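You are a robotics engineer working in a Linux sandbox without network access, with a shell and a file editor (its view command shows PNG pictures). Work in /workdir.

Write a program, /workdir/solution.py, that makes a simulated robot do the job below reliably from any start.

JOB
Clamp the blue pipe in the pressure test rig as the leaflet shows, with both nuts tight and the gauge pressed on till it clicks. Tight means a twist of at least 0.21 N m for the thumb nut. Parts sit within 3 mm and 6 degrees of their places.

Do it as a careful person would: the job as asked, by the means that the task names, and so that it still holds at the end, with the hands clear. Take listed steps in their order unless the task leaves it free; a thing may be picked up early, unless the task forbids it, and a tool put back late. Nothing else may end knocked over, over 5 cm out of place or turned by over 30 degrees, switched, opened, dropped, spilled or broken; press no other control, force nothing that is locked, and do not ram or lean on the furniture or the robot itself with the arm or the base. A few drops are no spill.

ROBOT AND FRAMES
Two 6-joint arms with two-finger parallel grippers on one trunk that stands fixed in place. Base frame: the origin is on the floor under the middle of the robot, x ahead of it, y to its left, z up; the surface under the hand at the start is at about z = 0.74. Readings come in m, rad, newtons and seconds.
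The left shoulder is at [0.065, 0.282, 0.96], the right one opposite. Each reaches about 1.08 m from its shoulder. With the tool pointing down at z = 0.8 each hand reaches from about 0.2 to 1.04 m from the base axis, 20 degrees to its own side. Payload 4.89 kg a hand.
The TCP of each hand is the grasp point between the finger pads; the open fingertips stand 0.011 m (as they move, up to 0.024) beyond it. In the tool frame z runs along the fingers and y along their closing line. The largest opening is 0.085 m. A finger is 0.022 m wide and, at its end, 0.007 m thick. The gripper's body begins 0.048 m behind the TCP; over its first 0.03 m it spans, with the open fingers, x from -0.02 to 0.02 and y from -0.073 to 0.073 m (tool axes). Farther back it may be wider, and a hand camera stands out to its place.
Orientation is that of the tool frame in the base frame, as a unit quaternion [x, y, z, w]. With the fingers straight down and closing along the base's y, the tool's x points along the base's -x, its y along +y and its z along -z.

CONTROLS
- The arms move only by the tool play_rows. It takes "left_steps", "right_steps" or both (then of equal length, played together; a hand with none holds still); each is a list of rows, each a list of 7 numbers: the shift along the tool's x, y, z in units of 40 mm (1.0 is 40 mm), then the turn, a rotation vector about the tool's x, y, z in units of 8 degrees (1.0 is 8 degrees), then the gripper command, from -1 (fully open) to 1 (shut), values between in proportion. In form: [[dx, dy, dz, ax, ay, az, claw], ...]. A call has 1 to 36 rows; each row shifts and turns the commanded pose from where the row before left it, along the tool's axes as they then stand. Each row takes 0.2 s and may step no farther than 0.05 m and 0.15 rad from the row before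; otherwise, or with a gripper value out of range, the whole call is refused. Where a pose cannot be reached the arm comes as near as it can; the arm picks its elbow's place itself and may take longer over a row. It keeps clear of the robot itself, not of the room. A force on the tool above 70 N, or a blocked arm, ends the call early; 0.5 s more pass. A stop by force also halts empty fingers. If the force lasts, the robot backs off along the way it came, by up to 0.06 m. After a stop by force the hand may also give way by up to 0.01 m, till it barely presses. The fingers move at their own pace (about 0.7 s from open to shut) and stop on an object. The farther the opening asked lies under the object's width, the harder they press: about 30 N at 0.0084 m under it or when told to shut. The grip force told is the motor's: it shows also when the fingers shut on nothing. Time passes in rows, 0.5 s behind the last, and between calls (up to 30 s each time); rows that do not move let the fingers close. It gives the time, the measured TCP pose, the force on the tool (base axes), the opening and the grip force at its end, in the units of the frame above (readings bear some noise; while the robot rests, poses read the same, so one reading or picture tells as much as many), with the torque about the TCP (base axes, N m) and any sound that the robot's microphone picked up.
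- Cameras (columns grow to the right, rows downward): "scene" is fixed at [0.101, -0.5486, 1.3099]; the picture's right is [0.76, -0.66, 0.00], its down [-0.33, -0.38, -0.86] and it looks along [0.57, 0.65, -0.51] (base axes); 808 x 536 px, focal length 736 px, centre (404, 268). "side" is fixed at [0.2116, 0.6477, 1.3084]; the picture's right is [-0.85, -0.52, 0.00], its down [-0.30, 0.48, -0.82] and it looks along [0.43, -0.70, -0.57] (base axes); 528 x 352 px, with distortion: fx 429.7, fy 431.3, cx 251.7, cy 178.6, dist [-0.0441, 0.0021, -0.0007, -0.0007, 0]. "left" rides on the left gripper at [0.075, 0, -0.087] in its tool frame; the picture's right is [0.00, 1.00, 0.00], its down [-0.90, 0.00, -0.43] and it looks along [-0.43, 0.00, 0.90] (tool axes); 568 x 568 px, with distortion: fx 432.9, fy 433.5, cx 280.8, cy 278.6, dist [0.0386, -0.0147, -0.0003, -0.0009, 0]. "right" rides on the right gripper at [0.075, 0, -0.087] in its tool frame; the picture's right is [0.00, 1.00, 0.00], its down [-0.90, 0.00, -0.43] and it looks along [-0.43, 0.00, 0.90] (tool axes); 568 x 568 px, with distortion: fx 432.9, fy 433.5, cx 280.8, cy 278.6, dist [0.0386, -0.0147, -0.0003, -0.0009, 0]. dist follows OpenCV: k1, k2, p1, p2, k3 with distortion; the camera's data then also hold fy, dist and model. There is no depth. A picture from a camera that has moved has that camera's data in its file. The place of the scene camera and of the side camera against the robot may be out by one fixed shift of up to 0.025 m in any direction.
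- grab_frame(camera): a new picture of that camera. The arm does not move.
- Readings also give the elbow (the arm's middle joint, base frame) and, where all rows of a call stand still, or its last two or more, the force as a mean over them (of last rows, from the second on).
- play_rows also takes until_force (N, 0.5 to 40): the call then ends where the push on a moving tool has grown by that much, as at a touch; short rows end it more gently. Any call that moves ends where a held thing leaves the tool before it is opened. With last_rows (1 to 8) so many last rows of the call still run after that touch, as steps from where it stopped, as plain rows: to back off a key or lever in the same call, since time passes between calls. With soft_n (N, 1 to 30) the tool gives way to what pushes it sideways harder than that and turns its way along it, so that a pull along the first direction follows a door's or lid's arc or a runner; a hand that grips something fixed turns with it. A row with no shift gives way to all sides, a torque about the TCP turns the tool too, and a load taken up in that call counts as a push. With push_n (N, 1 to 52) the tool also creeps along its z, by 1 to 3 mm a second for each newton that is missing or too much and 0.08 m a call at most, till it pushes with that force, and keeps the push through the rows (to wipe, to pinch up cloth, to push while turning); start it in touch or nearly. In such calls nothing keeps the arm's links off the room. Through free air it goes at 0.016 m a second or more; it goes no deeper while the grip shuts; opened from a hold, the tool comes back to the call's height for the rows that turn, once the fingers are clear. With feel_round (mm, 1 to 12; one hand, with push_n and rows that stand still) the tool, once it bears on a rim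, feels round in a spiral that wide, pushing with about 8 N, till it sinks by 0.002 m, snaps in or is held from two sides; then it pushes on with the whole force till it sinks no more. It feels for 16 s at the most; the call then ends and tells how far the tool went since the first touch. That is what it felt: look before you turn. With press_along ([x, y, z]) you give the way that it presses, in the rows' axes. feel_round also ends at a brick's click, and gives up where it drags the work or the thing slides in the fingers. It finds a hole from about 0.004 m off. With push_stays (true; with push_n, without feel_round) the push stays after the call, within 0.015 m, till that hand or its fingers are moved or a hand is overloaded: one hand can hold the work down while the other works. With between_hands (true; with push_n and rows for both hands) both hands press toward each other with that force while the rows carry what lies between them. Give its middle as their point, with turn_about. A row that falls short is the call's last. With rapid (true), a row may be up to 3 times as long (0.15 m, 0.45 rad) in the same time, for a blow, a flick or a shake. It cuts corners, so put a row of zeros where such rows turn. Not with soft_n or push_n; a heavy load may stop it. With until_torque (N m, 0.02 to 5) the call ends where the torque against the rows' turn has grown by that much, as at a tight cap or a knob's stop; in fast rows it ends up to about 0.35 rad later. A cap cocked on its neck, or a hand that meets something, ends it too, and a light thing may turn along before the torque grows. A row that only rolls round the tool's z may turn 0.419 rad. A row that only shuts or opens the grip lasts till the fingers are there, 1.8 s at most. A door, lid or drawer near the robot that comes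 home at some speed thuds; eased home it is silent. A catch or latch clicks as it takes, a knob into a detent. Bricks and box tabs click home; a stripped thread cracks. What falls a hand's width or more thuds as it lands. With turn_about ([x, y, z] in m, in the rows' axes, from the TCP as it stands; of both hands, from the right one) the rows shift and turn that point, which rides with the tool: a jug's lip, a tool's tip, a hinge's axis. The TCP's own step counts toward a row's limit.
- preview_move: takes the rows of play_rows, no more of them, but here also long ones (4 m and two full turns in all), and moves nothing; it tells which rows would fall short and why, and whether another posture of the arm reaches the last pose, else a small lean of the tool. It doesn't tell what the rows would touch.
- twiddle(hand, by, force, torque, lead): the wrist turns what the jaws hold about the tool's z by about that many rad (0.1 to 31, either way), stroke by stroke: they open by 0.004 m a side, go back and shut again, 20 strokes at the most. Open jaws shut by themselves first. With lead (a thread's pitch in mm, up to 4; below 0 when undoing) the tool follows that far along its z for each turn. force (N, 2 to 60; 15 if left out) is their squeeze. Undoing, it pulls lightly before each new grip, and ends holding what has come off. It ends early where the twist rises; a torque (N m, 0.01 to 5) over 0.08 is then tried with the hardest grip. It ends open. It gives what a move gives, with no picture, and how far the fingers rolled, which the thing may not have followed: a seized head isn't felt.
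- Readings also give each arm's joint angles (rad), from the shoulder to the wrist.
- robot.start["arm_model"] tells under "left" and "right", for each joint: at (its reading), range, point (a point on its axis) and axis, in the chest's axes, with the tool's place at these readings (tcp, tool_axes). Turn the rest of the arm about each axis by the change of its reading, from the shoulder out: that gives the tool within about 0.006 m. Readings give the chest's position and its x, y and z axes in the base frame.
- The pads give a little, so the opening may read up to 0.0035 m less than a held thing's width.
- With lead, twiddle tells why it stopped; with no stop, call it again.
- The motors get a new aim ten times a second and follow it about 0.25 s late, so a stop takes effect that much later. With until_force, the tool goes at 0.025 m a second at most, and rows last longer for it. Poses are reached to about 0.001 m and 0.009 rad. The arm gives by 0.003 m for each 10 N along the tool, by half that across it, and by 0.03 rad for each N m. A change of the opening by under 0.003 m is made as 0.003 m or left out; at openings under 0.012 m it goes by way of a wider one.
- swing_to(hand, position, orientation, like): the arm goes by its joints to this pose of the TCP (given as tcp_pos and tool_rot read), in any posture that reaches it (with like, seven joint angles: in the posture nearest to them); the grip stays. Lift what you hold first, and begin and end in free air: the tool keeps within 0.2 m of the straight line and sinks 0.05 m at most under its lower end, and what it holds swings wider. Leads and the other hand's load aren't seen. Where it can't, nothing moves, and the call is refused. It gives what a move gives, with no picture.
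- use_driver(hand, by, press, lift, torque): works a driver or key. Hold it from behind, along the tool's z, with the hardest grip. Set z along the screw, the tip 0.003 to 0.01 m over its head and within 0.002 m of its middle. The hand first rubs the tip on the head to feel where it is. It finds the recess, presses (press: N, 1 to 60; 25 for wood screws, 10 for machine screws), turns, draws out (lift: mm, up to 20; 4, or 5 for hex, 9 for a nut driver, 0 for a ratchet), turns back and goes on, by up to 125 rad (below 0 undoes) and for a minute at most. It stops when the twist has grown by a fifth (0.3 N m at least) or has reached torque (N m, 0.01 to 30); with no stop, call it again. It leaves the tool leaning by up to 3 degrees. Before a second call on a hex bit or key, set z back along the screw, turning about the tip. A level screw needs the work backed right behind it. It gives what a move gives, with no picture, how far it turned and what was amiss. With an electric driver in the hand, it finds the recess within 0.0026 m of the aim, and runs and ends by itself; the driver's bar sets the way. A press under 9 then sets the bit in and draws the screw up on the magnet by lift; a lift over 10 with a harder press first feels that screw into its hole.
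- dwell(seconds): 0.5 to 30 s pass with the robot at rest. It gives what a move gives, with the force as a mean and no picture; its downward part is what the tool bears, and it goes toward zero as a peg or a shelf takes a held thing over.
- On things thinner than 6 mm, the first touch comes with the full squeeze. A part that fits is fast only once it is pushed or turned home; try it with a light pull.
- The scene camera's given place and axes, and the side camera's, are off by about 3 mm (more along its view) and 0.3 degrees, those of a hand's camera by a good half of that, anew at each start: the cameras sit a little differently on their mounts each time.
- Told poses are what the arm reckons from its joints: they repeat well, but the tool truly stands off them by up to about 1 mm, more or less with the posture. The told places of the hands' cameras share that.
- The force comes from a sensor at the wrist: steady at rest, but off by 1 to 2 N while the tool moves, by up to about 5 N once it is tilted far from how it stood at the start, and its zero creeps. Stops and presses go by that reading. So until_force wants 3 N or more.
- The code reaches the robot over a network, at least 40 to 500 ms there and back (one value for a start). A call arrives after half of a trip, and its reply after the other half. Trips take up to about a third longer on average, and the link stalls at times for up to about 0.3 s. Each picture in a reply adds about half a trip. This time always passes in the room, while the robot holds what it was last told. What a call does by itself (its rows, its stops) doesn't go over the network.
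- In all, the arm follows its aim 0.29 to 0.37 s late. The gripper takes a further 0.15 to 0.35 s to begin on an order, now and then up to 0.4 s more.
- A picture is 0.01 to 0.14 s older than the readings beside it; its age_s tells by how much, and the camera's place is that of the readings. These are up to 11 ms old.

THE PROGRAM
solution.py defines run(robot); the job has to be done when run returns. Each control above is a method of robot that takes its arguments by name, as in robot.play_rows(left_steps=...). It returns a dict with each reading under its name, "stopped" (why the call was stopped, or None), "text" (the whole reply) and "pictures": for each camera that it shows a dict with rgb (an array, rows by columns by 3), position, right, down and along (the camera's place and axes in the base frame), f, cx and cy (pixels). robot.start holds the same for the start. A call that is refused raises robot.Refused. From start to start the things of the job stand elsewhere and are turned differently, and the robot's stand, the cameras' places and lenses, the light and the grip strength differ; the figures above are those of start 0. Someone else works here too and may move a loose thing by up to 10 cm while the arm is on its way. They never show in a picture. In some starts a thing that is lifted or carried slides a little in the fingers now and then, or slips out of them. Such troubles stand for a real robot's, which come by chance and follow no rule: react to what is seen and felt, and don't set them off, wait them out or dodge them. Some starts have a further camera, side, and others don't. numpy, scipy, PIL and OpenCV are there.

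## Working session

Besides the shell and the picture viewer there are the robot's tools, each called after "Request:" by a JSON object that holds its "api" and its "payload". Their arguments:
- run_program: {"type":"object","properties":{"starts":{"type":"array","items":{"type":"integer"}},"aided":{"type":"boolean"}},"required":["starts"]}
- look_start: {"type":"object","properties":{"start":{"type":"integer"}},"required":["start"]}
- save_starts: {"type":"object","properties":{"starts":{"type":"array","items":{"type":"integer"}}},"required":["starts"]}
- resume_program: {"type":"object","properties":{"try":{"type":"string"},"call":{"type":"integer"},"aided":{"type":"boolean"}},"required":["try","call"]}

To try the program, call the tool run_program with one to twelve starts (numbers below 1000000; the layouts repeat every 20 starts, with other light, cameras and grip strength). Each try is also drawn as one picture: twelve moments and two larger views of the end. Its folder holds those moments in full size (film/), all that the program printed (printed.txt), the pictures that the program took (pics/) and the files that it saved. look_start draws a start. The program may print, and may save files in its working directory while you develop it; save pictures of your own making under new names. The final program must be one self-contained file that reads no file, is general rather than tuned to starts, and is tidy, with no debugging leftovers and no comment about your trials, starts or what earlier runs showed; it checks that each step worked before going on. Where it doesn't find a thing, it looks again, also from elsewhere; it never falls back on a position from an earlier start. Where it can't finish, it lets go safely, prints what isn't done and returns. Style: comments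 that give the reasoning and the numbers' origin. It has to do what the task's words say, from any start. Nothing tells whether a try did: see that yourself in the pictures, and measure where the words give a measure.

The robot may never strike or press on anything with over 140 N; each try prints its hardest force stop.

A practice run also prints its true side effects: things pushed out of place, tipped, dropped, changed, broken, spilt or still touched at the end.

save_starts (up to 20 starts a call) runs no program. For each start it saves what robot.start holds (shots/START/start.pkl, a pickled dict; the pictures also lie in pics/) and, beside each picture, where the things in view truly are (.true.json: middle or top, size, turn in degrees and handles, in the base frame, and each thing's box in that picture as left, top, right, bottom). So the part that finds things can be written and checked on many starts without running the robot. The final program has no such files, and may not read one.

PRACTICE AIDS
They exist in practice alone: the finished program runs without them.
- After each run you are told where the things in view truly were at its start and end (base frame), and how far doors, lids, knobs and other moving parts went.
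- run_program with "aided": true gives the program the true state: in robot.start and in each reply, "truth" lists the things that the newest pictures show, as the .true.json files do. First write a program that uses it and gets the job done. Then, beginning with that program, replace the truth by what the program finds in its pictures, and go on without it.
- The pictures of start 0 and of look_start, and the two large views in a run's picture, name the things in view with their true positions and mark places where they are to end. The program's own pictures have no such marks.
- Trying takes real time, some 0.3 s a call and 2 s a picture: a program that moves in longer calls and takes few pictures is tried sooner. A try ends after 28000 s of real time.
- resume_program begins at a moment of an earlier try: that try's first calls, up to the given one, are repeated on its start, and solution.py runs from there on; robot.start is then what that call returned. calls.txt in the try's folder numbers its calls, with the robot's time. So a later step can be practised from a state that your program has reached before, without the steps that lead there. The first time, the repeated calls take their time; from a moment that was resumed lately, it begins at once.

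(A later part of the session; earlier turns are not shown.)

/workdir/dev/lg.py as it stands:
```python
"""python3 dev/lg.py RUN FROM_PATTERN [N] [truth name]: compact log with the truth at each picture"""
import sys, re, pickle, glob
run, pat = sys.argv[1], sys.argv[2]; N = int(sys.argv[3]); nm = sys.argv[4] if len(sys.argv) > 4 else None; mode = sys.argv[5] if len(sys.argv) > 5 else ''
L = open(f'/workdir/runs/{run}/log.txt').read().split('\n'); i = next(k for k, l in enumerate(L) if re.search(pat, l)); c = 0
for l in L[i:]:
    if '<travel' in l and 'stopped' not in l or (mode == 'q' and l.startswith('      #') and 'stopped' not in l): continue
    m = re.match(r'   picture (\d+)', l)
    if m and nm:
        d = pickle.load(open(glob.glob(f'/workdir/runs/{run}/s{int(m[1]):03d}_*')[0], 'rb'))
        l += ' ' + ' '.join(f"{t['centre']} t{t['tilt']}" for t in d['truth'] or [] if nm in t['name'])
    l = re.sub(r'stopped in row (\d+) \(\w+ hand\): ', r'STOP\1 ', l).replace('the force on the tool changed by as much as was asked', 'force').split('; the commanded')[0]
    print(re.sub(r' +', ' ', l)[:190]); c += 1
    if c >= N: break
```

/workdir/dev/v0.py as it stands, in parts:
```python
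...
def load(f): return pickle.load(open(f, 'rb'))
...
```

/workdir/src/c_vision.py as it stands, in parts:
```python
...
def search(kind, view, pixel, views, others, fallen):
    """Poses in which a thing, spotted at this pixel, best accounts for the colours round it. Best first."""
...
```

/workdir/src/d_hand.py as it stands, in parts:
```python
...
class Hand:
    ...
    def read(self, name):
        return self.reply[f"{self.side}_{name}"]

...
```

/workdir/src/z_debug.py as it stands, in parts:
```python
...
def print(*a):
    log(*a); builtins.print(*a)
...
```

View /workdir/tmp/a.png

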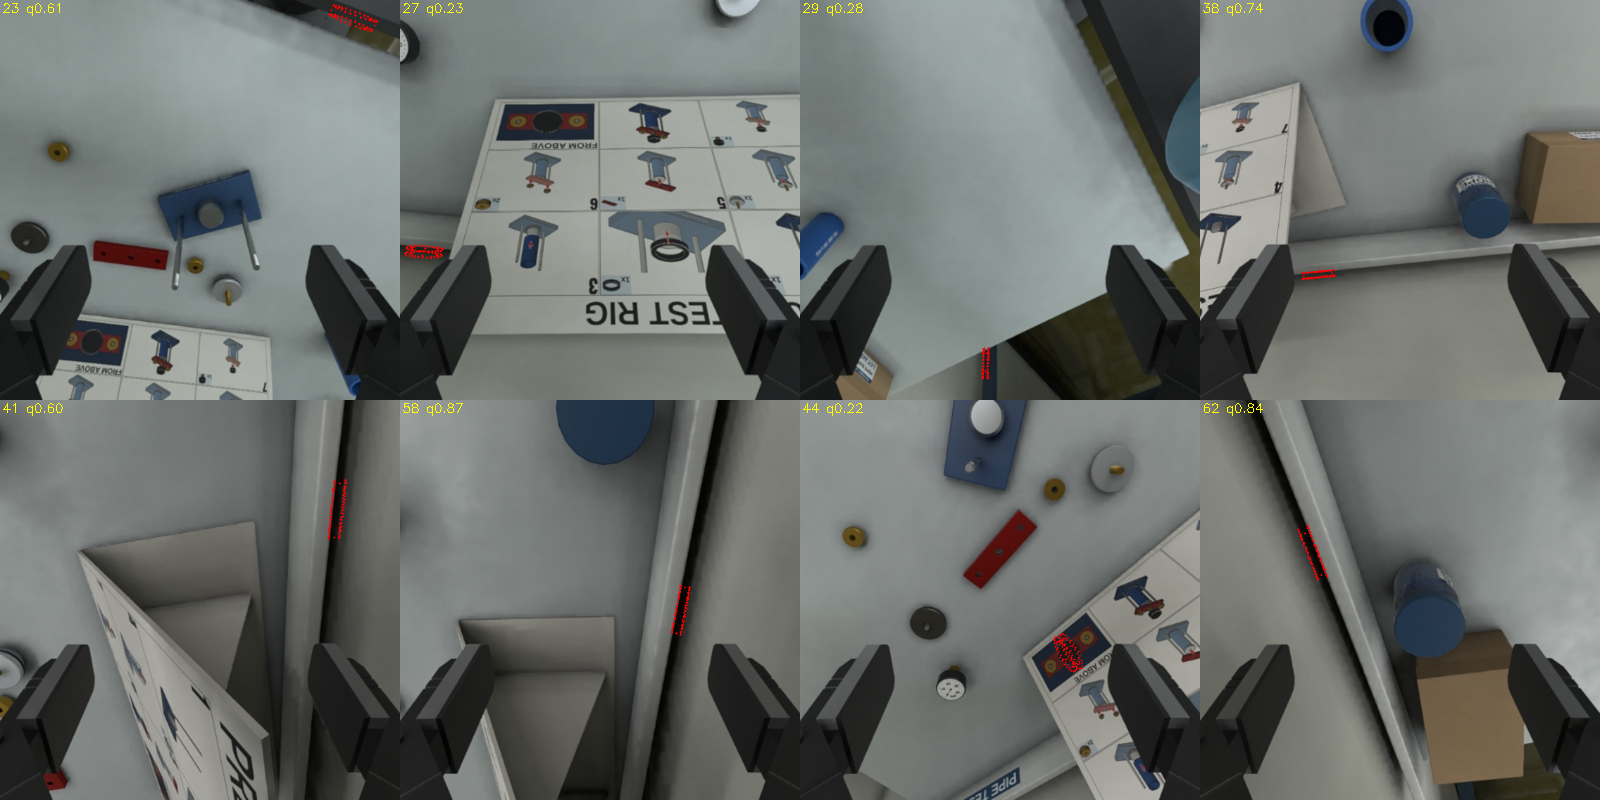

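```bash
cd /workdir && python3 dev/lg.py 033_start3 "DROP pipe" 45 pipe | cut -c1-200; echo; python3 dev/lg.py 033_start7 "DROP pipe" 60 pipe | cut -c1-200; python3 - <<'E'
import json,glob
for s in range(20):
    T={}
    for f in glob.glob(f'/workdir/shots/{s}/pics/*.true.json'):
        d=json.load(open(f)); d=d if isinstance(d,list) else d.get('things',d)
        for t in d: T[t['name']]=t['centre']
    print(s,[T.get(k,[0,0])[:2] for k in ('leaflet','gauge holder','pellet jar','retain box')])
E
```

```text
DROP pipe from [ 0. 0. 181.] -> [-0. 1. 83.] t0
 #109 195.7 l move<go<put_on [ 0.6272 -0.0664 0.9082] yaw -20 tilt 0.1 F [0.3, -0.3, 0.4] Tz 0.0 w 0.0 34.4
 picture 33 check_load-put_on [0.627, -0.067, 0.83] t0 [0.627, -0.067, 0.823] t0
 HELD pipe q 0.36 was 0.25 [ -5.2 1.8 -11.4] -0.0
 #111 198.4 l move<go<settle [ 0.6273 -0.0666 0.8954] yaw -20 tilt 0.1 F [0.3, 0.0, 0.6] Tz 0.02 w 0.0 33.6
 #112 199.5 l move<go<settle [ 0.6268 -0.0659 0.8926] yaw -20 tilt 0.1 F [0.4, 0.1, 0.8] Tz 0.01 w 0.0 34.1
 #113 200.5 l move<go<settle [ 0.6268 -0.0661 0.8906] yaw -20 tilt 0.1 F [0.0, -0.4, 0.3] Tz 0.01 w 0.0 33.5
 #114 202.0 l force<lower<put_on [ 0.6268 -0.0661 0.8906] yaw -20 tilt 0.2 F [0.0, -0.2, 0.3] Tz 0.01 w 0.0 33.4
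 #115 205.9 l move<lower<put_on [ 0.6271 -0.066 0.862 ] yaw -20 tilt 0.2 F [0.1, 0.0, 0.5] Tz 0.0 w 0.0 33.7
 LOWER pipe left -5.9
 #116 211.7 l grip<release<put_on [ 0.6268 -0.0661 0.8639] yaw -20 tilt 0.2 F [0.3, 1.0, 4.1] Tz -0.01 w 0.0099 0.1
 #119 222.1 l grip<look_down<locate [ 0.6264 -0.0662 0.9806] yaw -30 tilt 0.0 F [-0.2, 0.0, -0.6] Tz -0.02 w 0.0106 0.1
 picture 34 look_down-locate [0.627, -0.067, 0.83] t0 [0.627, -0.067, 0.939] t0
 CONFIRM pipe True q 0.40 [ 0.6328 -0.0737 0.768 ] yaw -20 tilt 0.0 [ 6.3 -7.5 0. ]
 picture 35 look_down-locate [0.627, -0.067, 0.83] t0 [0.627, -0.067, 0.939] t0
 CONFIRM pipe False q 0.07 [ 0.6328 -0.0737 0.768 ] yaw -20 tilt 0.0 [0. 0. 0.]
 picture 36 look_down-locate [0.627, -0.067, 0.83] t0 [0.626, -0.066, 0.939] t1
 CONFIRM pipe False q 0.10 [ 0.6328 -0.0737 0.768 ] yaw -20 tilt 0.0 [0. 0. 0.]
 FIND pipe q 0.37 [ 0.7939 -0.161 0.74 ] yaw 119 tilt 0.0 1s 5
 CAUGHT pipe q 0.34 [ 0.626 -0.0656 0.8079] yaw -20 tilt 0.4
 picture 37 look_down-use [0.627, -0.067, 0.83] t0 [0.449, 0.519, 1.039] t1
 picture 38 look_down-use [0.627, -0.067, 0.83] t0 [0.449, 0.519, 1.038] t1
 picture 39 look_down-use [0.627, -0.067, 0.83] t0 [0.449, 0.519, 1.038] t1
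 picture 40 look_down-locate [0.627, -0.067, 0.83] t0 [0.448, 0.519, 1.038] t1
 picture 41 look_down-locate [0.627, -0.067, 0.83] t0 [0.449, 0.519, 1.038] t1
 picture 42 look_down-locate [0.627, -0.067, 0.83] t0 [0.449, 0.519, 1.038] t1
 FIND pipe q 0.00 None 0s 0
 CAUGHT pipe q 0.01 [ 0.6235 -0.0679 0.7693] yaw -20 tilt 2.2
 picture 43 look_down-locate [0.627, -0.067, 0.83] t0 [0.449, 0.519, 1.038] t1
 FIND pipe q 0.00 None 0s 0
 picture 44 look_down-locate [0.627, -0.067, 0.83] t0 [0.449, 0.519, 1.038] t1
 FIND pipe q 0.00 None 0s 0
 picture 45 look_down-locate [0.627, -0.067, 0.83] t0 [0.448, 0.519, 1.038] t1
 FIND pipe q 0.23 [0.9485 0.3933 0.74 ] yaw -68 tilt 0.0 0s 1
 picture 46 look_down-locate [0.627, -0.067, 0.83] t0 [0.759, 0.199, 1.058] t1
 FIND pipe q 0.22 [0.9426 0.3925 0.74 ] yaw 24 tilt 0.0 0s 1
 picture 47 look_down-locate [0.627, -0.067, 0.83] t0 [0.319, -0.2, 1.057] t1
 FIND pipe q 0.18 [ 0.3283 -0.2824 0.7583] yaw -47 tilt 55.0 0s 1
 picture 48 look_down-locate [0.627, -0.067, 0.83] t0 [0.32, 0.199, 1.057] t1
 FIND pipe q 0.15 [0.3959 0.2093 0.7571] yaw -80 tilt 46.3 0s 2
 picture 49 look_down-locate [0.627, -0.067, 0.83] t0 [0.451, 0.519, 1.037] t1
 FIND pipe q 0.00 None 0s 0
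 picture 50 look_down-locate [0.627, -0.067, 0.83] t0 [0.451, 0.519, 1.037] t1
 FIND pipe q 0.00 None 0s 0
 picture 51 look_down-locate [0.627, -0.067, 0.83] t0 [0.451, 0.519, 1.037] t1

DROP pipe from [ 0. -0. 152.] -> [ 0. -0. 83.] t0
 #148 265.4 l move<go<put_on [0.4017 0.0488 0.9065] yaw -29 tilt 0.1 F [-0.4, -0.5, 0.6] Tz 0.0 w 0.0 24.3
 picture 48 check_load-put_on [0.401, 0.049, 0.83] t0 [0.401, 0.05, 0.823] t0
 HELD pipe q 0.33 was 0.22 [ 4.4 -0.9 -7. ] -0.0
 #150 267.8 l move<go<settle [0.4018 0.0492 0.8928] yaw -29 tilt 0.2 F [-1.0, -0.3, 0.3] Tz 0.0 w 0.0 23.4
 #151 268.8 l move<go<settle [0.4017 0.0495 0.8926] yaw -29 tilt 0.2 F [-0.7, 0.0, -0.1] Tz 0.0 w 0.0 23.5
 #152 269.8 l move<go<settle [0.4015 0.0492 0.8903] yaw -29 tilt 0.2 F [-0.6, -0.5, 0.0] Tz 0.0 w 0.0 24.0
 #153 271.2 l force<lower<put_on [0.4015 0.0492 0.8904] yaw -29 tilt 0.2 F [-0.6, -0.4, 0.1] Tz 0.01 w 0.0 23.9
 #154 275.1 l move<lower<put_on [0.4016 0.0491 0.8623] yaw -29 tilt 0.1 F [-0.5, 0.0, 0.2] Tz 0.0 w 0.0 24.2
 LOWER pipe left -5.2
 #155 280.9 l grip<release<put_on [0.4019 0.0491 0.864 ] yaw -29 tilt 0.4 F [-0.8, 0.6, 4.9] Tz -0.01 w 0.0096 0.1
 #158 290.5 l grip<look_down<locate [0.4015 0.0495 0.9802] yaw -32 tilt 0.3 F [-0.7, -0.2, -1.2] Tz -0.01 w 0.0096 0.0
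 picture 49 look_down-locate [0.401, 0.049, 0.83] t0 [0.401, 0.05, 0.939] t0
 CONFIRM pipe False q 0.15 [0.4014 0.0497 0.768 ] yaw -29 tilt 0.0 [0. 0. 0.]
 picture 50 look_down-locate [0.401, 0.049, 0.83] t0 [0.401, 0.049, 0.939] t0
 CONFIRM pipe False q 0.16 [0.4014 0.0497 0.768 ] yaw -29 tilt 0.0 [0. 0. 0.]
 picture 51 look_down-locate [0.401, 0.049, 0.83] t0 [0.402, 0.05, 0.939] t1
 CONFIRM pipe False q 0.07 [0.4014 0.0497 0.768 ] yaw -29 tilt 0.0 [0. 0. 0.]
 FIND pipe q 0.14 [0.4384 0.0427 0.74 ] yaw -146 tilt 0.0 1s 4
 CAUGHT pipe q 0.28 [0.4014 0.0515 0.7988] yaw -29 tilt 1.4
 picture 52 look_down-locate [0.401, 0.049, 0.83] t0 [0.319, 0.2, 1.059] t1
 FIND pipe q 0.08 [0.4014 0.1989 0.74 ] yaw 172 tilt 0.0 0s 2
 picture 53 look_down-locate [0.401, 0.049, 0.83] t0 [0.55, 0.2, 1.059] t1
 FIND pipe q 0.22 [0.6306 0.1783 0.74 ] yaw 114 tilt 0.0 0s 1
 picture 54 look_down-locate [0.401, 0.049, 0.83] t0 [0.32, -0.199, 1.059] t1
 FIND pipe q 0.21 [ 0.3629 -0.2756 0.74 ] yaw -14 tilt 0.0 0s 1
 picture 55 look_down-locate [0.401, 0.049, 0.83] t0 [0.549, -0.199, 1.058] t1
 FIND pipe q 0.06 [ 0.6086 -0.238 0.74 ] yaw 100 tilt 0.0 0s 1
 picture 56 look_down-locate [0.401, 0.049, 0.83] t0 [0.759, 0.201, 1.057] t1
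 FIND pipe q 0.34 [0.864 0.221 0.74 ] yaw -144 tilt 0.0 0s 2
 picture 57 look_down-locate [0.401, 0.049, 0.83] t0 [0.863, 0.221, 0.938] t1
 picture 58 look_down-locate [0.401, 0.049, 0.83] t0 [0.863, 0.22, 0.938] t1
 picture 59 look_down-locate [0.401, 0.049, 0.83] t0 [0.864, 0.222, 0.938] t1
 FIND pipe q 0.15 [0.9137 0.406 0.74 ] yaw -102 tilt 0.0 1s 4
 CAUGHT pipe q 0.00 [0.4014 0.0497 0.768 ] yaw -29 tilt 0.0
 picture 60 look_down-use [0.401, 0.049, 0.83] t0 [0.45, 0.52, 1.038] t1
 picture 61 look_down-use [0.401, 0.049, 0.83] t0 [0.45, 0.52, 1.037] t1
 picture 62 look_down-use [0.401, 0.049, 0.83] t0 [0.45, 0.52, 1.038] t1
 picture 63 look_down-locate [0.401, 0.049, 0.83] t0 [0.45, 0.52, 1.038] t1
 FIND pipe q 0.00 None 0s 0
 picture 64 look_down-locate [0.401, 0.049, 0.83] t0 [0.32, 0.559, 1.058] t1
 FIND pipe q 0.19 [0.3765 0.6251 0.74 ] yaw 129 tilt 0.0 0s 1
 picture 65 look_down-locate [0.401, 0.049, 0.83] t0 [0.55, 0.56, 1.057] t1
 FIND pipe q 0.22 [0.8524 0.7377 0.74 ] yaw -162 tilt 0.0 1s 3
 picture 66 look_down-locate [0.401, 0.049, 0.83] t0 [0.449, 0.52, 1.038] t1
 FIND pipe q 0.00 None 0s 0
 picture 67 look_down-locate [0.401, 0.049, 0.83] t0 [0.759, 0.56, 1.057] t1
 FIND pipe q 0.30 [0.8963 0.4564 0.74 ] yaw -99 tilt 0.0 0s 2
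 picture 68 look_down-locate [0.401, 0.049, 0.83] t0 [0.895, 0.457, 0.937] t1
 picture 69 look_down-locate [0.401, 0.049, 0.83] t0 [0.896, 0.456, 0.938] t1
 picture 70 look_down-locate [0.401, 0.049, 0.83] t0 [0.896, 0.457, 0.938] t1
 FIND pipe q 0.18 [0.9083 0.4508 0.74 ] yaw -175 tilt 0.0 1s 3
 CAUGHT pipe q 0.00 [0.4014 0.0497 0.768 ] yaw -29 tilt 0.0
 picture 71 look_down-locate [0.401, 0.049, 0.83] t0 [0.449, 0.52, 1.037] t1
 FIND pipe q 0.00 None 0s 0
 picture 72 look_down-locate [0.401, 0.049, 0.83] t0 [0.449, 0.52, 1.038] t1
 FIND pipe q 0.00 None 0s 0
PLAN pipe right direct True thing tilt 1 hand [0.4015 0.049 0.8987] yaw 46 tilt 1.4 pitch -1 opening 0.075 room 0.017 bonus 0.016
 #217 411.5 r grip<pick<handle [ 0.7598 -0.5592 1.1003] yaw -22 tilt 0.2 F [-0.7, -0.4, -0.1] Tz -0.01 w 0.0752 0.0
 picture 73 check-pick [0.401, 0.049, 0.83] t0 [0.449, 0.52, 1.037] t1
0 [[0.914, 0.06], [0.66, -0.26], [0.95, 0.45], [0.93, 0.61]]
1 [[0, 0], [0.86, -0.36], [0, 0], [0, 0]]
2 [[0.835, 0.197], [0.61, -0.21], [0, 0], [0, 0]]
3 [[0.876, 0.051], [0.66, -0.31], [0, 0], [0, 0]]
4 [[0, 0], [0.66, -0.31], [0, 0], [0, 0]]
5 [[0.841, 0.054], [0.61, -0.26], [0, 0], [0, 0]]
6 [[0.947, -0.052], [0.71, -0.36], [0, 0], [0, 0]]
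7 [[0.849, -0.013], [0.61, -0.26], [0.9, 0.45], [0, 0]]
8 [[0.9, 0.101], [0.66, -0.26], [0, 0], [0, 0]]
9 [[0.834, -0.123], [0.61, -0.41], [0, 0], [0, 0]]
10 [[0.843, 0.029], [0.61, -0.31], [0.9, 0.4], [0, 0]]
11 [[0.896, -0.006], [0.66, -0.36], [0, 0], [0, 0]]
12 [[0, 0], [0.71, -0.36], [0, 0], [0, 0]]
13 [[0.898, -0.078], [0.66, -0.31], [0, 0], [0, 0]]
14 [[0.817, 0.181], [0.61, -0.11], [0, 0], [0, 0]]
15 [[0, 0], [0.66, -0.36], [0, 0], [0, 0]]
16 [[0, 0], [0.71, -0.36], [0, 0], [0, 0]]
17 [[0.89, -0.115], [0.66, -0.36], [0.95, 0.35], [0, 0]]
18 [[0.886, 0.066], [0.66, -0.21], [0, 0], [0, 0]]
19 [[0, 0], [0.71, -0.31], [1.0, 0.4], [0.98, 0.56]]
```

```bash
cd /workdir && cat dev/drops.py; python3 - <<'E'
import glob,re,pickle,numpy as np
for f in sorted(glob.glob('/workdir/runs/0[12][0-9]_*/log.txt')+glob.glob('/workdir/runs/033*/log.txt')):
    L=open(f).read().split('\n'); base=None; tp=None
    for i,l in enumerate(L):
        m=re.search(r'(?:CONFIRM base True|FIND base) q \S+ \[\s*(\S+)\s+(\S+)',l)
        if m: base=np.array([float(m[1]),float(m[2])])
        m=re.search(r'#\d+\s+(\S+) \w grip<pick',l)
        if m: tp=float(m[1])
        if 'left the tool' in l and l.startswith('      #'):
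            m=re.search(r'#\d+\s+(\S+) \w (\S+) \[\s*(\S+)\s+(\S+)\s+([\d.]+)',l)
            nm=[x for x in L[i:i+6] if 'fell out' in x]
            if nm and base is not None and tp: print(f.split('/')[-2], nm[0][4:10], m[2], 'since grip %.1f'%(float(m[1])-tp), 'z',m[5],'from rig %.3f'%np.hypot(*(np.array([float(m[3]),float(m[4])])-base)))
E
```

```text
def run(robot):
    job = Job(robot)
    job.survey(); job.variant = 'C'
    PARTS['ring'] = (28.4, 22, 0, 8, 42, 46, 6)
    rng = np.random.default_rng(int(job.things['base'].frame[0, 3] * 1e4))
    out = []
    for name in ['nut 1', 'gauge', 'plug', 'nut 2', 'ring', 'pipe', 'bar']:
        try:
            hand = job.choose(name); job.use(hand); job.study_rig(hand); job.pick(hand, name)
        except Failed as why:
            out.append(f'{name}:skip'); continue
        hang = -hand.held[1][2, 3]
        share = rng.uniform(-0.5, 0.8)
        hand.move(hand.within_reach(at_height(hand.aim, TOP + 0.02 + hang + min(share, 0) * 0.3)), 0.025)
        job.look(hand, f'lifted {name}')
        goal = shifted(hand.aim, max(share, 0) * (job.things['base'].frame - hand.aim)[:3, 3] * (1, 1, 0))
        hand.move(hand.within_reach(goal), 0.025)
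        hand.opening = min(WIDEST, hand.read('grip_width') + 0.008)
        on = (job.things['base'].frame - hand.aim)[:3, 3] * (1, 1, 0); on *= 0.04 / np.linalg.norm(on)
        hand.move(hand.within_reach(shifted(hand.aim, on * (share > 0) + (0, 0, 0.04 * (share <= 0)))), 0.01)
        at = hand.aim; hand.held = None
        hand.grip(WIDEST); robot.dwell(seconds=3)
        job.travel(hand, at_height(at, 1.08)); job.look(hand, f'lost {name}')
        for turn in (0, 1.2 * hand.sign):
            p = job.things[name].frame[:3, 3]
            if p[2] < 0.7: break
            job.travel(hand, pose((min(p[0], 0.78), p[1], 0.98), hand.heading(p) + turn)); job.look(hand, f'fallen {name}')
        p = job.things[name].frame
        out.append(f'{name}:{job.tilt[name]}/{apart(p, at) * 100:.0f}cm/{(p[2, 3] - TABLE) * 1000:.0f}')
    SAY(*out)
017_start0 nut 2  move<go<travel since grip 2.6 z 0.8862 from rig 0.228
017_start0 nut 2  move<go<pick since grip 1.3 z 0.7861 from rig 0.183
017_start0 gauge  move<go<travel since grip 2.5 z 0.8984 from rig 0.391
018_start0 gauge  move<go<travel since grip 1.9 z 0.8204 from rig 0.392
020_start26 nut 1  move<go<travel since grip 3.0 z 0.885 from rig 0.345
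020_start26 gauge  move<go<travel since grip 2.8 z 0.888 from rig 0.196
020_start28 bar fe move<go<travel since grip 2.4 z 0.859 from rig 0.197
020_start28 bar fe move<go<settle since grip 9.4 z 0.9592 from rig 0.001
020_start32 ring f move<go<travel since grip 3.5 z 0.9579 from rig 0.145
020_start33 plug f move<go<travel since grip 5.0 z 0.9959 from rig 0.172
021_start35 bar fe move<go<travel since grip 2.8 z 0.9104 from rig 0.144
021_start37 nut 1  move<go<travel since grip 2.6 z 0.9083 from rig 0.144
021_start37 nut 1  grip<unload<handle since grip 1.4 z 0.7872 from rig 0.252
021_start39 ring f move<go<pick since grip 1.2 z 0.7881 from rig 0.183
021_start40 nut 1  move<go<travel since grip 1.8 z 0.7941 from rig 0.229
021_start41 ring f move<go<travel since grip 5.1 z 0.9712 from rig 0.148
028_start54 plug f move<go<travel since grip 3.3 z 0.9715 from rig 0.189
028_start54 plug f move<go<travel since grip 2.8 z 0.9427 from rig 0.190
028_start54 nut 1  move<go<travel since grip 2.7 z 0.9016 from rig 0.234
028_start54 gauge  move<go<travel since grip 3.1 z 0.9386 from rig 0.165
028_start55 plug f move<go<travel since grip 5.9 z 0.9963 from rig 0.096
028_start56 ring f move<go<travel since grip 2.1 z 0.8626 from rig 0.264
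028_start56 ring f grip<unload<handle since grip 15.5 z 0.8364 from rig 0.022
028_start57 plug f move<go<travel since grip 2.9 z 0.9487 from rig 0.191
033_start5 pipe f move<go<travel since grip 2.5 z 0.945 from rig 0.231
033_start5 pipe f move<go<travel since grip 2.5 z 0.9518 from rig 0.231
```

```bash
cd /workdir && python3 dev/lg.py 033_start0 "DROP pipe" 44 water | cut -c1-170 | grep -v "base"; python3 dev/lg.py 033_start4 "out of reach" 3 | cut -c1-220;  grep -n -B6 "right arm was stopped: out of reach" runs/033_start4/log.txt | cut -c1-200; python3 dev/lg.py 033_start8 "DROP" 22 ring | cut -c1-170
```

```text
DROP pipe from [-28. 0. 205.] -> [-60. 11. 73.] t0
 #185 314.5 l move<go<put_on [0.5445 0.0973 1.0443] yaw -20 tilt 0.3 F [0.3, 0.1, 0.4] Tz -0.01 w 0.0 24.2
 #186 320.9 l move<go<put_on [0.5444 0.0972 0.9078] yaw -20 tilt 0.2 F [-0.2, 0.5, 0.8] Tz 0.02 w 0.0 24.0
 picture 55 check_load-put_on [0.597, 0.067, 0.813] t0
 HELD pipe q 0.09 was 0.04 [-2.9 -0.2 -9.4] 0.0
 #188 323.3 l grip<unload<handle [0.5444 0.0972 0.9074] yaw -20 tilt 0.3 F [-0.3, 0.5, 0.8] Tz 0.02 w 0.0 24.2
The pipe fell out of the fingers.
 #189 325.3 l grip<release<unload [0.5444 0.0972 0.9075] yaw -20 tilt 0.2 F [-0.4, 0.8, 1.0] Tz 0.01 w 0.0752 0.1
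Trying again: the pipe has slipped.
 #192 329.0 l grip<look_down<locate [0.5448 0.0979 0.9801] yaw -21 tilt 0.1 F [-0.1, 0.4, -0.1] Tz -0.01 w 0.0852 0.2
 picture 56 look_down-locate [0.597, 0.067, 0.813] t0
 picture 57 look_down-locate [0.597, 0.067, 0.813] t0
 picture 58 look_down-locate [0.597, 0.067, 0.813] t0
 CONFIRM pipe False q 0.08 [0.5448 0.0978 0.768 ] yaw 160 tilt 0.0 [0. 0. 0.]
 picture 59 look_down-locate [0.597, 0.067, 0.813] t0
 CONFIRM pipe False q 0.08 [0.5448 0.0978 0.768 ] yaw 160 tilt 0.0 [0. 0. 0.]
 picture 60 look_down-locate [0.597, 0.067, 0.813] t0
 CONFIRM pipe False q 0.01 [0.5448 0.0978 0.768 ] yaw 160 tilt 0.0 [0. 0. 0.]
 FIND pipe q 0.62 [0.5975 0.0672 0.74 ] yaw -136 tilt 0.0 1s 3
 CAUGHT pipe q 0.07 [0.5485 0.0948 0.7744] yaw 160 tilt 2.0
 picture 61 look_down-locate [0.597, 0.067, 0.813] t0
 picture 62 look_down-locate [0.597, 0.067, 0.813] t0
 picture 63 look_down-locate [0.597, 0.067, 0.813] t0
 FIND pipe q 0.43 [0.5977 0.0676 0.74 ] yaw -117 tilt 0.0 1s 3
 CAUGHT pipe q 0.09 [0.5433 0.1018 0.7951] yaw 160 tilt 2.6
PLAN pipe left direct False thing tilt 0 hand [0.6005 0.0651 0.8339] yaw -42 tilt 15.0 pitch 15 opening 0.069 room 0.003 bonus 0.007
 #208 367.2 l grip<pick<handle [0.5972 0.0668 0.9796] yaw -101 tilt 0.3 F [0.0, 0.3, 0.1] Tz 0.0 w 0.0692 0.0
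 picture 64 check-pick [0.597, 0.067, 0.813] t0
 CONFIRM pipe False q 0.23 [0.5977 0.0676 0.74 ] yaw -42 tilt 0.0 [0. 0. 0.]
Trying again: the pipe is not where it was.
 #214 376.0 l grip<look_down<locate [0.5437 0.0979 0.9795] yaw -21 tilt 0.2 F [0.2, 0.2, -0.4] Tz -0.01 w 0.0852 0.0
 picture 65 look_down-locate [0.597, 0.067, 0.813] t0
 picture 66 look_down-locate [0.597, 0.067, 0.813] t0
 picture 67 look_down-locate [0.597, 0.067, 0.813] t0
 CONFIRM pipe False q 0.29 [0.5977 0.0676 0.74 ] yaw -42 tilt 0.0 [0. 0. 0.]
 picture 68 look_down-locate [0.597, 0.067, 0.813] t0
 CONFIRM pipe True q 0.59 [0.6023 0.0714 0.74 ] yaw -42 tilt 0.0 [4.5 3.8 0. ]
 picture 69 look_down-locate [0.597, 0.067, 0.813] t0
 CONFIRM pipe True q 0.62 [0.598 0.0624 0.74 ] yaw -42 tilt 0.0 [-4.2 -9.1 0. ]
 FIND pipe q 0.43 [0.5973 0.0673 0.74 ] yaw -82 tilt 0.0 1s 3
Trying again: the right arm was stopped: out of reach.
 #109 233.1 r grip<look_down<locate [0.6296 0.0226 0.98 ] yaw 27 tilt 0.2 F [1.3, -0.1, -0.1] Tz 0.0 w 0.0851 0.1
 picture 37 look_down-locate
146-      #101  213.7 r move<go<travel [0.6302 0.0235 0.9694] yaw 27 tilt 0.2 F [0.2, -0.2, 0.5] Tz 0.01 w 0.0851 0.0
147-   picture 35 look_down-use
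148-      #103  218.2 r move<go<travel [0.6306 0.0234 1.    ] yaw 136 tilt 0.1 F [0.0, 0.1, -0.1] Tz -0.02 w 0.0851 0.0
149-   picture 36 look_down-use
150-      #105  221.2 r grip<pick<handle [0.6306 0.0234 0.9999] yaw 136 tilt 0.1 F [0.0, 0.1, 0.0] Tz -0.01 w 0.0224 0.0
151-      #106  226.6 r move<go<travel [0.683  0.008  0.9763] yaw -8 tilt 27.6 F [-0.5, -1.3, -2.5] Tz -0.09 w 0.0224 0.1 right hand out of reach, approached as far as the arm can: row 22 (row 22: joi
152:Trying again: the right arm was stopped: out of reach.
DROP ring from [-19. -2. 207.] -> [-18. -2. 212.] t0
 #57 102.2 l move<go<put_on [0.7049 0.1234 0.9688] yaw -93 tilt 0.3 F [0.5, 0.0, -0.2] Tz 0.01 w 0.0089 37.0
 #58 108.6 l move<go<put_on [0.7061 0.1234 0.8318] yaw -93 tilt 0.3 F [0.2, 0.0, 0.7] Tz 0.03 w 0.0089 37.0
 picture 23 check_load-put_on [0.683, 0.125, 0.813] t0
 HELD ring q 0.72 was 0.75 [ 0.1 0.1 -0. ] -0.0
 #60 109.9 l move<go<settle [0.706 0.1237 0.819 ] yaw -93 tilt 0.3 F [0.1, 0.9, 0.4] Tz 0.0 w 0.0089 37.5
 #61 110.9 l move<go<settle [0.7058 0.1235 0.8173] yaw -93 tilt 0.3 F [0.0, 0.2, 0.1] Tz 0.0 w 0.0089 36.3
 #62 111.9 l move<go<settle [0.7056 0.1223 0.8152] yaw -93 tilt 0.3 F [0.2, 0.5, 0.3] Tz 0.02 w 0.0089 36.3
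 #63 113.3 l force<lower<put_on [0.7056 0.1223 0.8152] yaw -93 tilt 0.3 F [0.0, 0.7, 0.0] Tz 0.02 w 0.0089 36.3
 #64 115.2 l move<lower<put_on [0.7053 0.1225 0.8108] yaw -93 tilt 0.3 F [0.3, -0.1, 1.3] Tz -0.01 w 0.0089 37.2 STOP6 force
 #65 116.5 l force<lower<put_on [0.7053 0.1224 0.8108] yaw -93 tilt 0.3 F [0.0, 0.3, 0.6] Tz 0.0 w 0.0089 36.7
 #66 117.5 l move<lower<put_on [0.7053 0.1225 0.8108] yaw -93 tilt 0.3 F [0.5, 0.2, 0.8] Tz 0.0 w 0.0089 36.7
 #67 118.9 l move<lower<put_on [0.7053 0.1225 0.8108] yaw -93 tilt 0.3 F [0.4, -0.1, 1.5] Tz 0.0 w 0.0089 36.8 STOP4 force
 LOWER ring left 4.6
 picture 24 check_load-put_on [0.683, 0.124, 0.792] t0
 HELD ring q 0.71 was 0.61 [-0.8 -0.1 1.4] -0.0
 #69 136.8 l move<put_on<handle [0.7034 0.1201 0.8105] yaw -94 tilt 0.3 F [3.5, -0.3, 5.7] Tz -0.01 w 0.0089 36.6 the left tool went since the first touch: [-0.0019, -0.0
 #70 138.2 l force<lower<put_on [0.7032 0.1201 0.8105] yaw -94 tilt 0.3 F [3.3, -0.1, 5.6] Tz 0.0 w 0.0089 36.6
 #71 139.4 l move<lower<put_on [0.7023 0.1199 0.8106] yaw -94 tilt 0.3 F [0.9, 0.5, 0.9] Tz -0.01 w 0.0089 37.0 STOP3 force
 #72 140.8 l force<lower<put_on [0.7022 0.1198 0.8106] yaw -93 tilt 0.3 F [0.5, 0.4, -0.1] Tz -0.02 w 0.0089 36.7
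 #73 141.8 l move<lower<put_on [0.7011 0.1201 0.8107] yaw -93 tilt 0.3 F [0.9, 0.5, 0.0] Tz -0.01 w 0.0089 36.5
 #74 143.1 l move<lower<put_on [0.7012 0.1202 0.8107] yaw -93 tilt 0.3 F [1.0, 0.6, 0.7] Tz 0.0 w 0.0089 36.8 STOP3 force
```

```bash
cd /workdir && python3 dev/lg.py 033_start8 "DROP" 110 ring q | cut -c1-170 | sed -n 8,70p; python3 dev/lg.py 033_start8 "DROP" 400 ring | grep -n "grip<\|picture" | sed -n 1,24p | cut -c1-170
```

```text
 HELD ring q 0.71 was 0.61 [-0.8 -0.1 1.4] -0.0
 #71 139.4 l move<lower<put_on [0.7023 0.1199 0.8106] yaw -94 tilt 0.3 F [0.9, 0.5, 0.9] Tz -0.01 w 0.0089 37.0 STOP3 force
 #74 143.1 l move<lower<put_on [0.7012 0.1202 0.8107] yaw -93 tilt 0.3 F [1.0, 0.6, 0.7] Tz 0.0 w 0.0089 36.8 STOP3 force
 LOWER ring left 4.5
 picture 25 check_load-put_on [0.681, 0.094, 0.95] t0
 HELD ring q 0.83 was 0.82 [-0. -0. 0.1] 0.0
 SIGHT ring q 0.91 [ 0.7 -0.1 0. ] [0.6834 0.124 0.758 ] yaw 81 tilt 0.0
 picture 26 check_load-put_on [0.684, 0.124, 0.813] t0
 HELD ring q 0.75 was 0.73 [ 0.2 0.1 -0.3] 0.0
 #85 161.1 l move<lower<put_on [0.7064 0.123 0.8109] yaw -93 tilt 0.1 F [-0.1, 0.0, 1.5] Tz -0.01 w 0.0089 36.5 STOP6 force
 #88 164.8 l move<lower<put_on [0.7064 0.123 0.8109] yaw -93 tilt 0.1 F [-0.1, -0.2, 1.3] Tz 0.0 w 0.0089 37.3 STOP3 force
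 LOWER ring left 4.7
 picture 27 check_load-put_on [0.684, 0.124, 0.792] t0
 HELD ring q 0.71 was 0.65 [-0.5 -0.1 1.2] 0.0
 #90 178.3 l move<put_on<handle [0.7111 0.1255 0.809 ] yaw -93 tilt 0.9 F [-0.2, 0.3, 1.4] Tz 0.02 w 0.0089 36.8 the left tool went since the first touch: [0.0046, 0.0026
 #92 181.1 l move<lower<put_on [0.7111 0.1254 0.809 ] yaw -93 tilt 0.9 F [0.0, 0.4, 0.7] Tz 0.02 w 0.0089 36.4 STOP4 force
 #95 184.9 l move<lower<put_on [0.7112 0.1254 0.809 ] yaw -93 tilt 0.8 F [-0.1, 0.1, 0.8] Tz 0.02 w 0.0089 36.8 STOP4 force
 LOWER ring left 2.8
 picture 28 check_load-put_on [0.682, 0.094, 0.95] t1
 HELD ring q 0.83 was 0.83 [-0.1 -0. 0.5] 0.0
 SIGHT ring q 0.91 [ 0. -0. 0.] [0.6834 0.1239 0.758 ] yaw 81 tilt 0.0
 picture 29 check_load-put_on [0.684, 0.124, 0.82] t0
 HELD ring q 0.83 was 0.07 [0.3 0.1 6.6] 0.0
 SLID ring [0.3 0.1 6.6] -0.0
 #106 202.6 l move<lower<put_on [0.7066 0.1228 0.8106] yaw -94 tilt 0.2 F [0.1, 0.4, 1.3] Tz 0.01 w 0.0084 37.0 STOP4 force
 #109 206.4 l move<lower<put_on [0.7057 0.1222 0.8107] yaw -94 tilt 0.2 F [0.4, 0.4, 1.1] Tz 0.02 w 0.0084 36.4 STOP3 force
 LOWER ring left 11.1
 picture 30 check_load-put_on [0.683, 0.124, 0.799] t0
 HELD ring q 0.70 was 0.69 [-0.1 0.1 0.1] 0.0
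 #111 213.5 l move<put_on<handle [0.7132 0.1227 0.8046] yaw -94 tilt 0.2 F [0.2, 0.9, 1.4] Tz 0.01 w 0.0084 36.3 the left tool went since the first touch: [0.0076, 0.0004
 #113 216.2 l move<lower<put_on [0.7132 0.1227 0.8046] yaw -94 tilt 0.2 F [0.3, 0.8, 1.1] Tz 0.02 w 0.0084 36.8 STOP3 force
 #116 219.9 l move<lower<put_on [0.7132 0.1227 0.8046] yaw -94 tilt 0.3 F [-0.4, 0.8, 1.0] Tz 0.01 w 0.0084 36.5 STOP3 force
 LOWER ring left 5.0
 picture 31 set_down-unload [0.441, 0.238, 0.796] t0
 HELD ring q 0.84 was 0.82 [-0.3 -0.2 0.4] 0.0
 #123 232.0 l move<set_down<unload [0.4396 0.263 0.7645] yaw 0 tilt 0.1 F [0.3, -0.4, 0.7] Tz 0.03 w 0.0084 37.3 STOP5 force
Trying again: the ring doesn't go on.
 picture 32 look_down-locate [0.668, 0.064, 0.98] t0
 CONFIRM base True q 0.92 [0.6836 0.1235 0.74 ] yaw 81 tilt 0.0 [ 0.1 -0.4 0. ]
 picture 33 look_down-locate [0.739, 0.098, 0.981] t1
 CONFIRM base True q 0.94 [0.6825 0.1237 0.74 ] yaw 81 tilt 0.0 [-1.1 0.2 0. ]
 picture 34 look_down-locate [0.432, 0.179, 0.98] t0
 CONFIRM ring False q 0.00 [0.44 0.24 0.74] yaw -0 tilt 0.0 [0. 0. 0.]
 picture 35 look_down-locate [0.499, 0.223, 0.98] t1
 CONFIRM ring False q 0.00 [0.44 0.24 0.74] yaw -0 tilt 0.0 [0. 0. 0.]
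 picture 36 look_down-locate [0.379, 0.237, 0.98] t1
 CONFIRM ring False q 0.00 [0.44 0.24 0.74] yaw -0 tilt 0.0 [0. 0. 0.]
 FIND ring q 0.53 [0.3103 0.0167 0.7671] yaw -14 tilt 87.2 1s 6
 picture 37 look_down-locate [0.274, -0.031, 0.981] t1
 picture 38 look_down-locate [0.353, -0.033, 0.981] t1
 picture 39 look_down-locate [0.263, 0.047, 0.981] t1
 FIND ring q 0.28 [ 0.3927 -0.2295 0.7665] yaw 157 tilt 79.6 2s 6
 picture 40 look_down-locate [0.116, -0.201, 0.072] t90
 picture 41 look_down-locate [0.116, -0.201, 0.072] t90
 picture 42 look_down-locate [0.116, -0.201, 0.072] t90
 FIND ring q 0.20 [ 0.2378 -0.1461 0.7649] yaw -176 tilt 74.9 1s 2
 picture 43 look_down-locate [0.116, -0.201, 0.072] t90
 FIND ring q 0.00 None 0s 0
 picture 44 look_down-locate [0.116, -0.201, 0.072] t90
 FIND ring q 0.08 [0.1804 0.0756 0.74 ] yaw 129 tilt 0.0 0s 1
 picture 45 look_down-locate [0.117, -0.201, 0.072] t90
 FIND ring q 0.29 [0.7036 0.1177 0.74 ] yaw -169 tilt 0.0 0s 2
 picture 46 look_down-locate [0.116, -0.201, 0.072] t90
4: picture 23 check_load-put_on [0.683, 0.125, 0.813] t0
15: picture 24 check_load-put_on [0.683, 0.124, 0.792] t0
24: picture 25 check_load-put_on [0.681, 0.094, 0.95] t0
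29: picture 26 check_load-put_on [0.684, 0.124, 0.813] t0
40: picture 27 check_load-put_on [0.684, 0.124, 0.792] t0
49: picture 28 check_load-put_on [0.682, 0.094, 0.95] t1
54: picture 29 check_load-put_on [0.684, 0.124, 0.82] t0
66: picture 30 check_load-put_on [0.683, 0.124, 0.799] t0
75: #117 220.9 l grip<unload<handle [0.7132 0.1227 0.8046] yaw -94 tilt 0.3 F [-0.3, 0.6, 0.7] Tz 0.01 w 0.0084 36.7
76: picture 31 set_down-unload [0.441, 0.238, 0.796] t0
80: #124 233.4 l grip<release<set_down [0.4395 0.263 0.7644] yaw 0 tilt 0.1 F [0.1, -0.1, 0.4] Tz 0.01 w 0.0219 0.0
82: #127 239.4 l grip<look_down<locate [0.6829 0.1235 0.9792] yaw -14 tilt 0.2 F [-0.2, 0.3, 0.0] Tz -0.01 w 0.0853 0.2
83: picture 32 look_down-locate [0.668, 0.064, 0.98] t0
85: picture 33 look_down-locate [0.739, 0.098, 0.981] t1
87: picture 34 look_down-locate [0.432, 0.179, 0.98] t0
89: picture 35 look_down-locate [0.499, 0.223, 0.98] t1
91: picture 36 look_down-locate [0.379, 0.237, 0.98] t1
94: picture 37 look_down-locate [0.274, -0.031, 0.981] t1
95: picture 38 look_down-locate [0.353, -0.033, 0.981] t1
96: picture 39 look_down-locate [0.263, 0.047, 0.981] t1
98: picture 40 look_down-locate [0.116, -0.201, 0.072] t90
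99: picture 41 look_down-locate [0.116, -0.201, 0.072] t90
100: picture 42 look_down-locate [0.116, -0.201, 0.072] t90
102: picture 43 look_down-locate [0.116, -0.201, 0.072] t90
```

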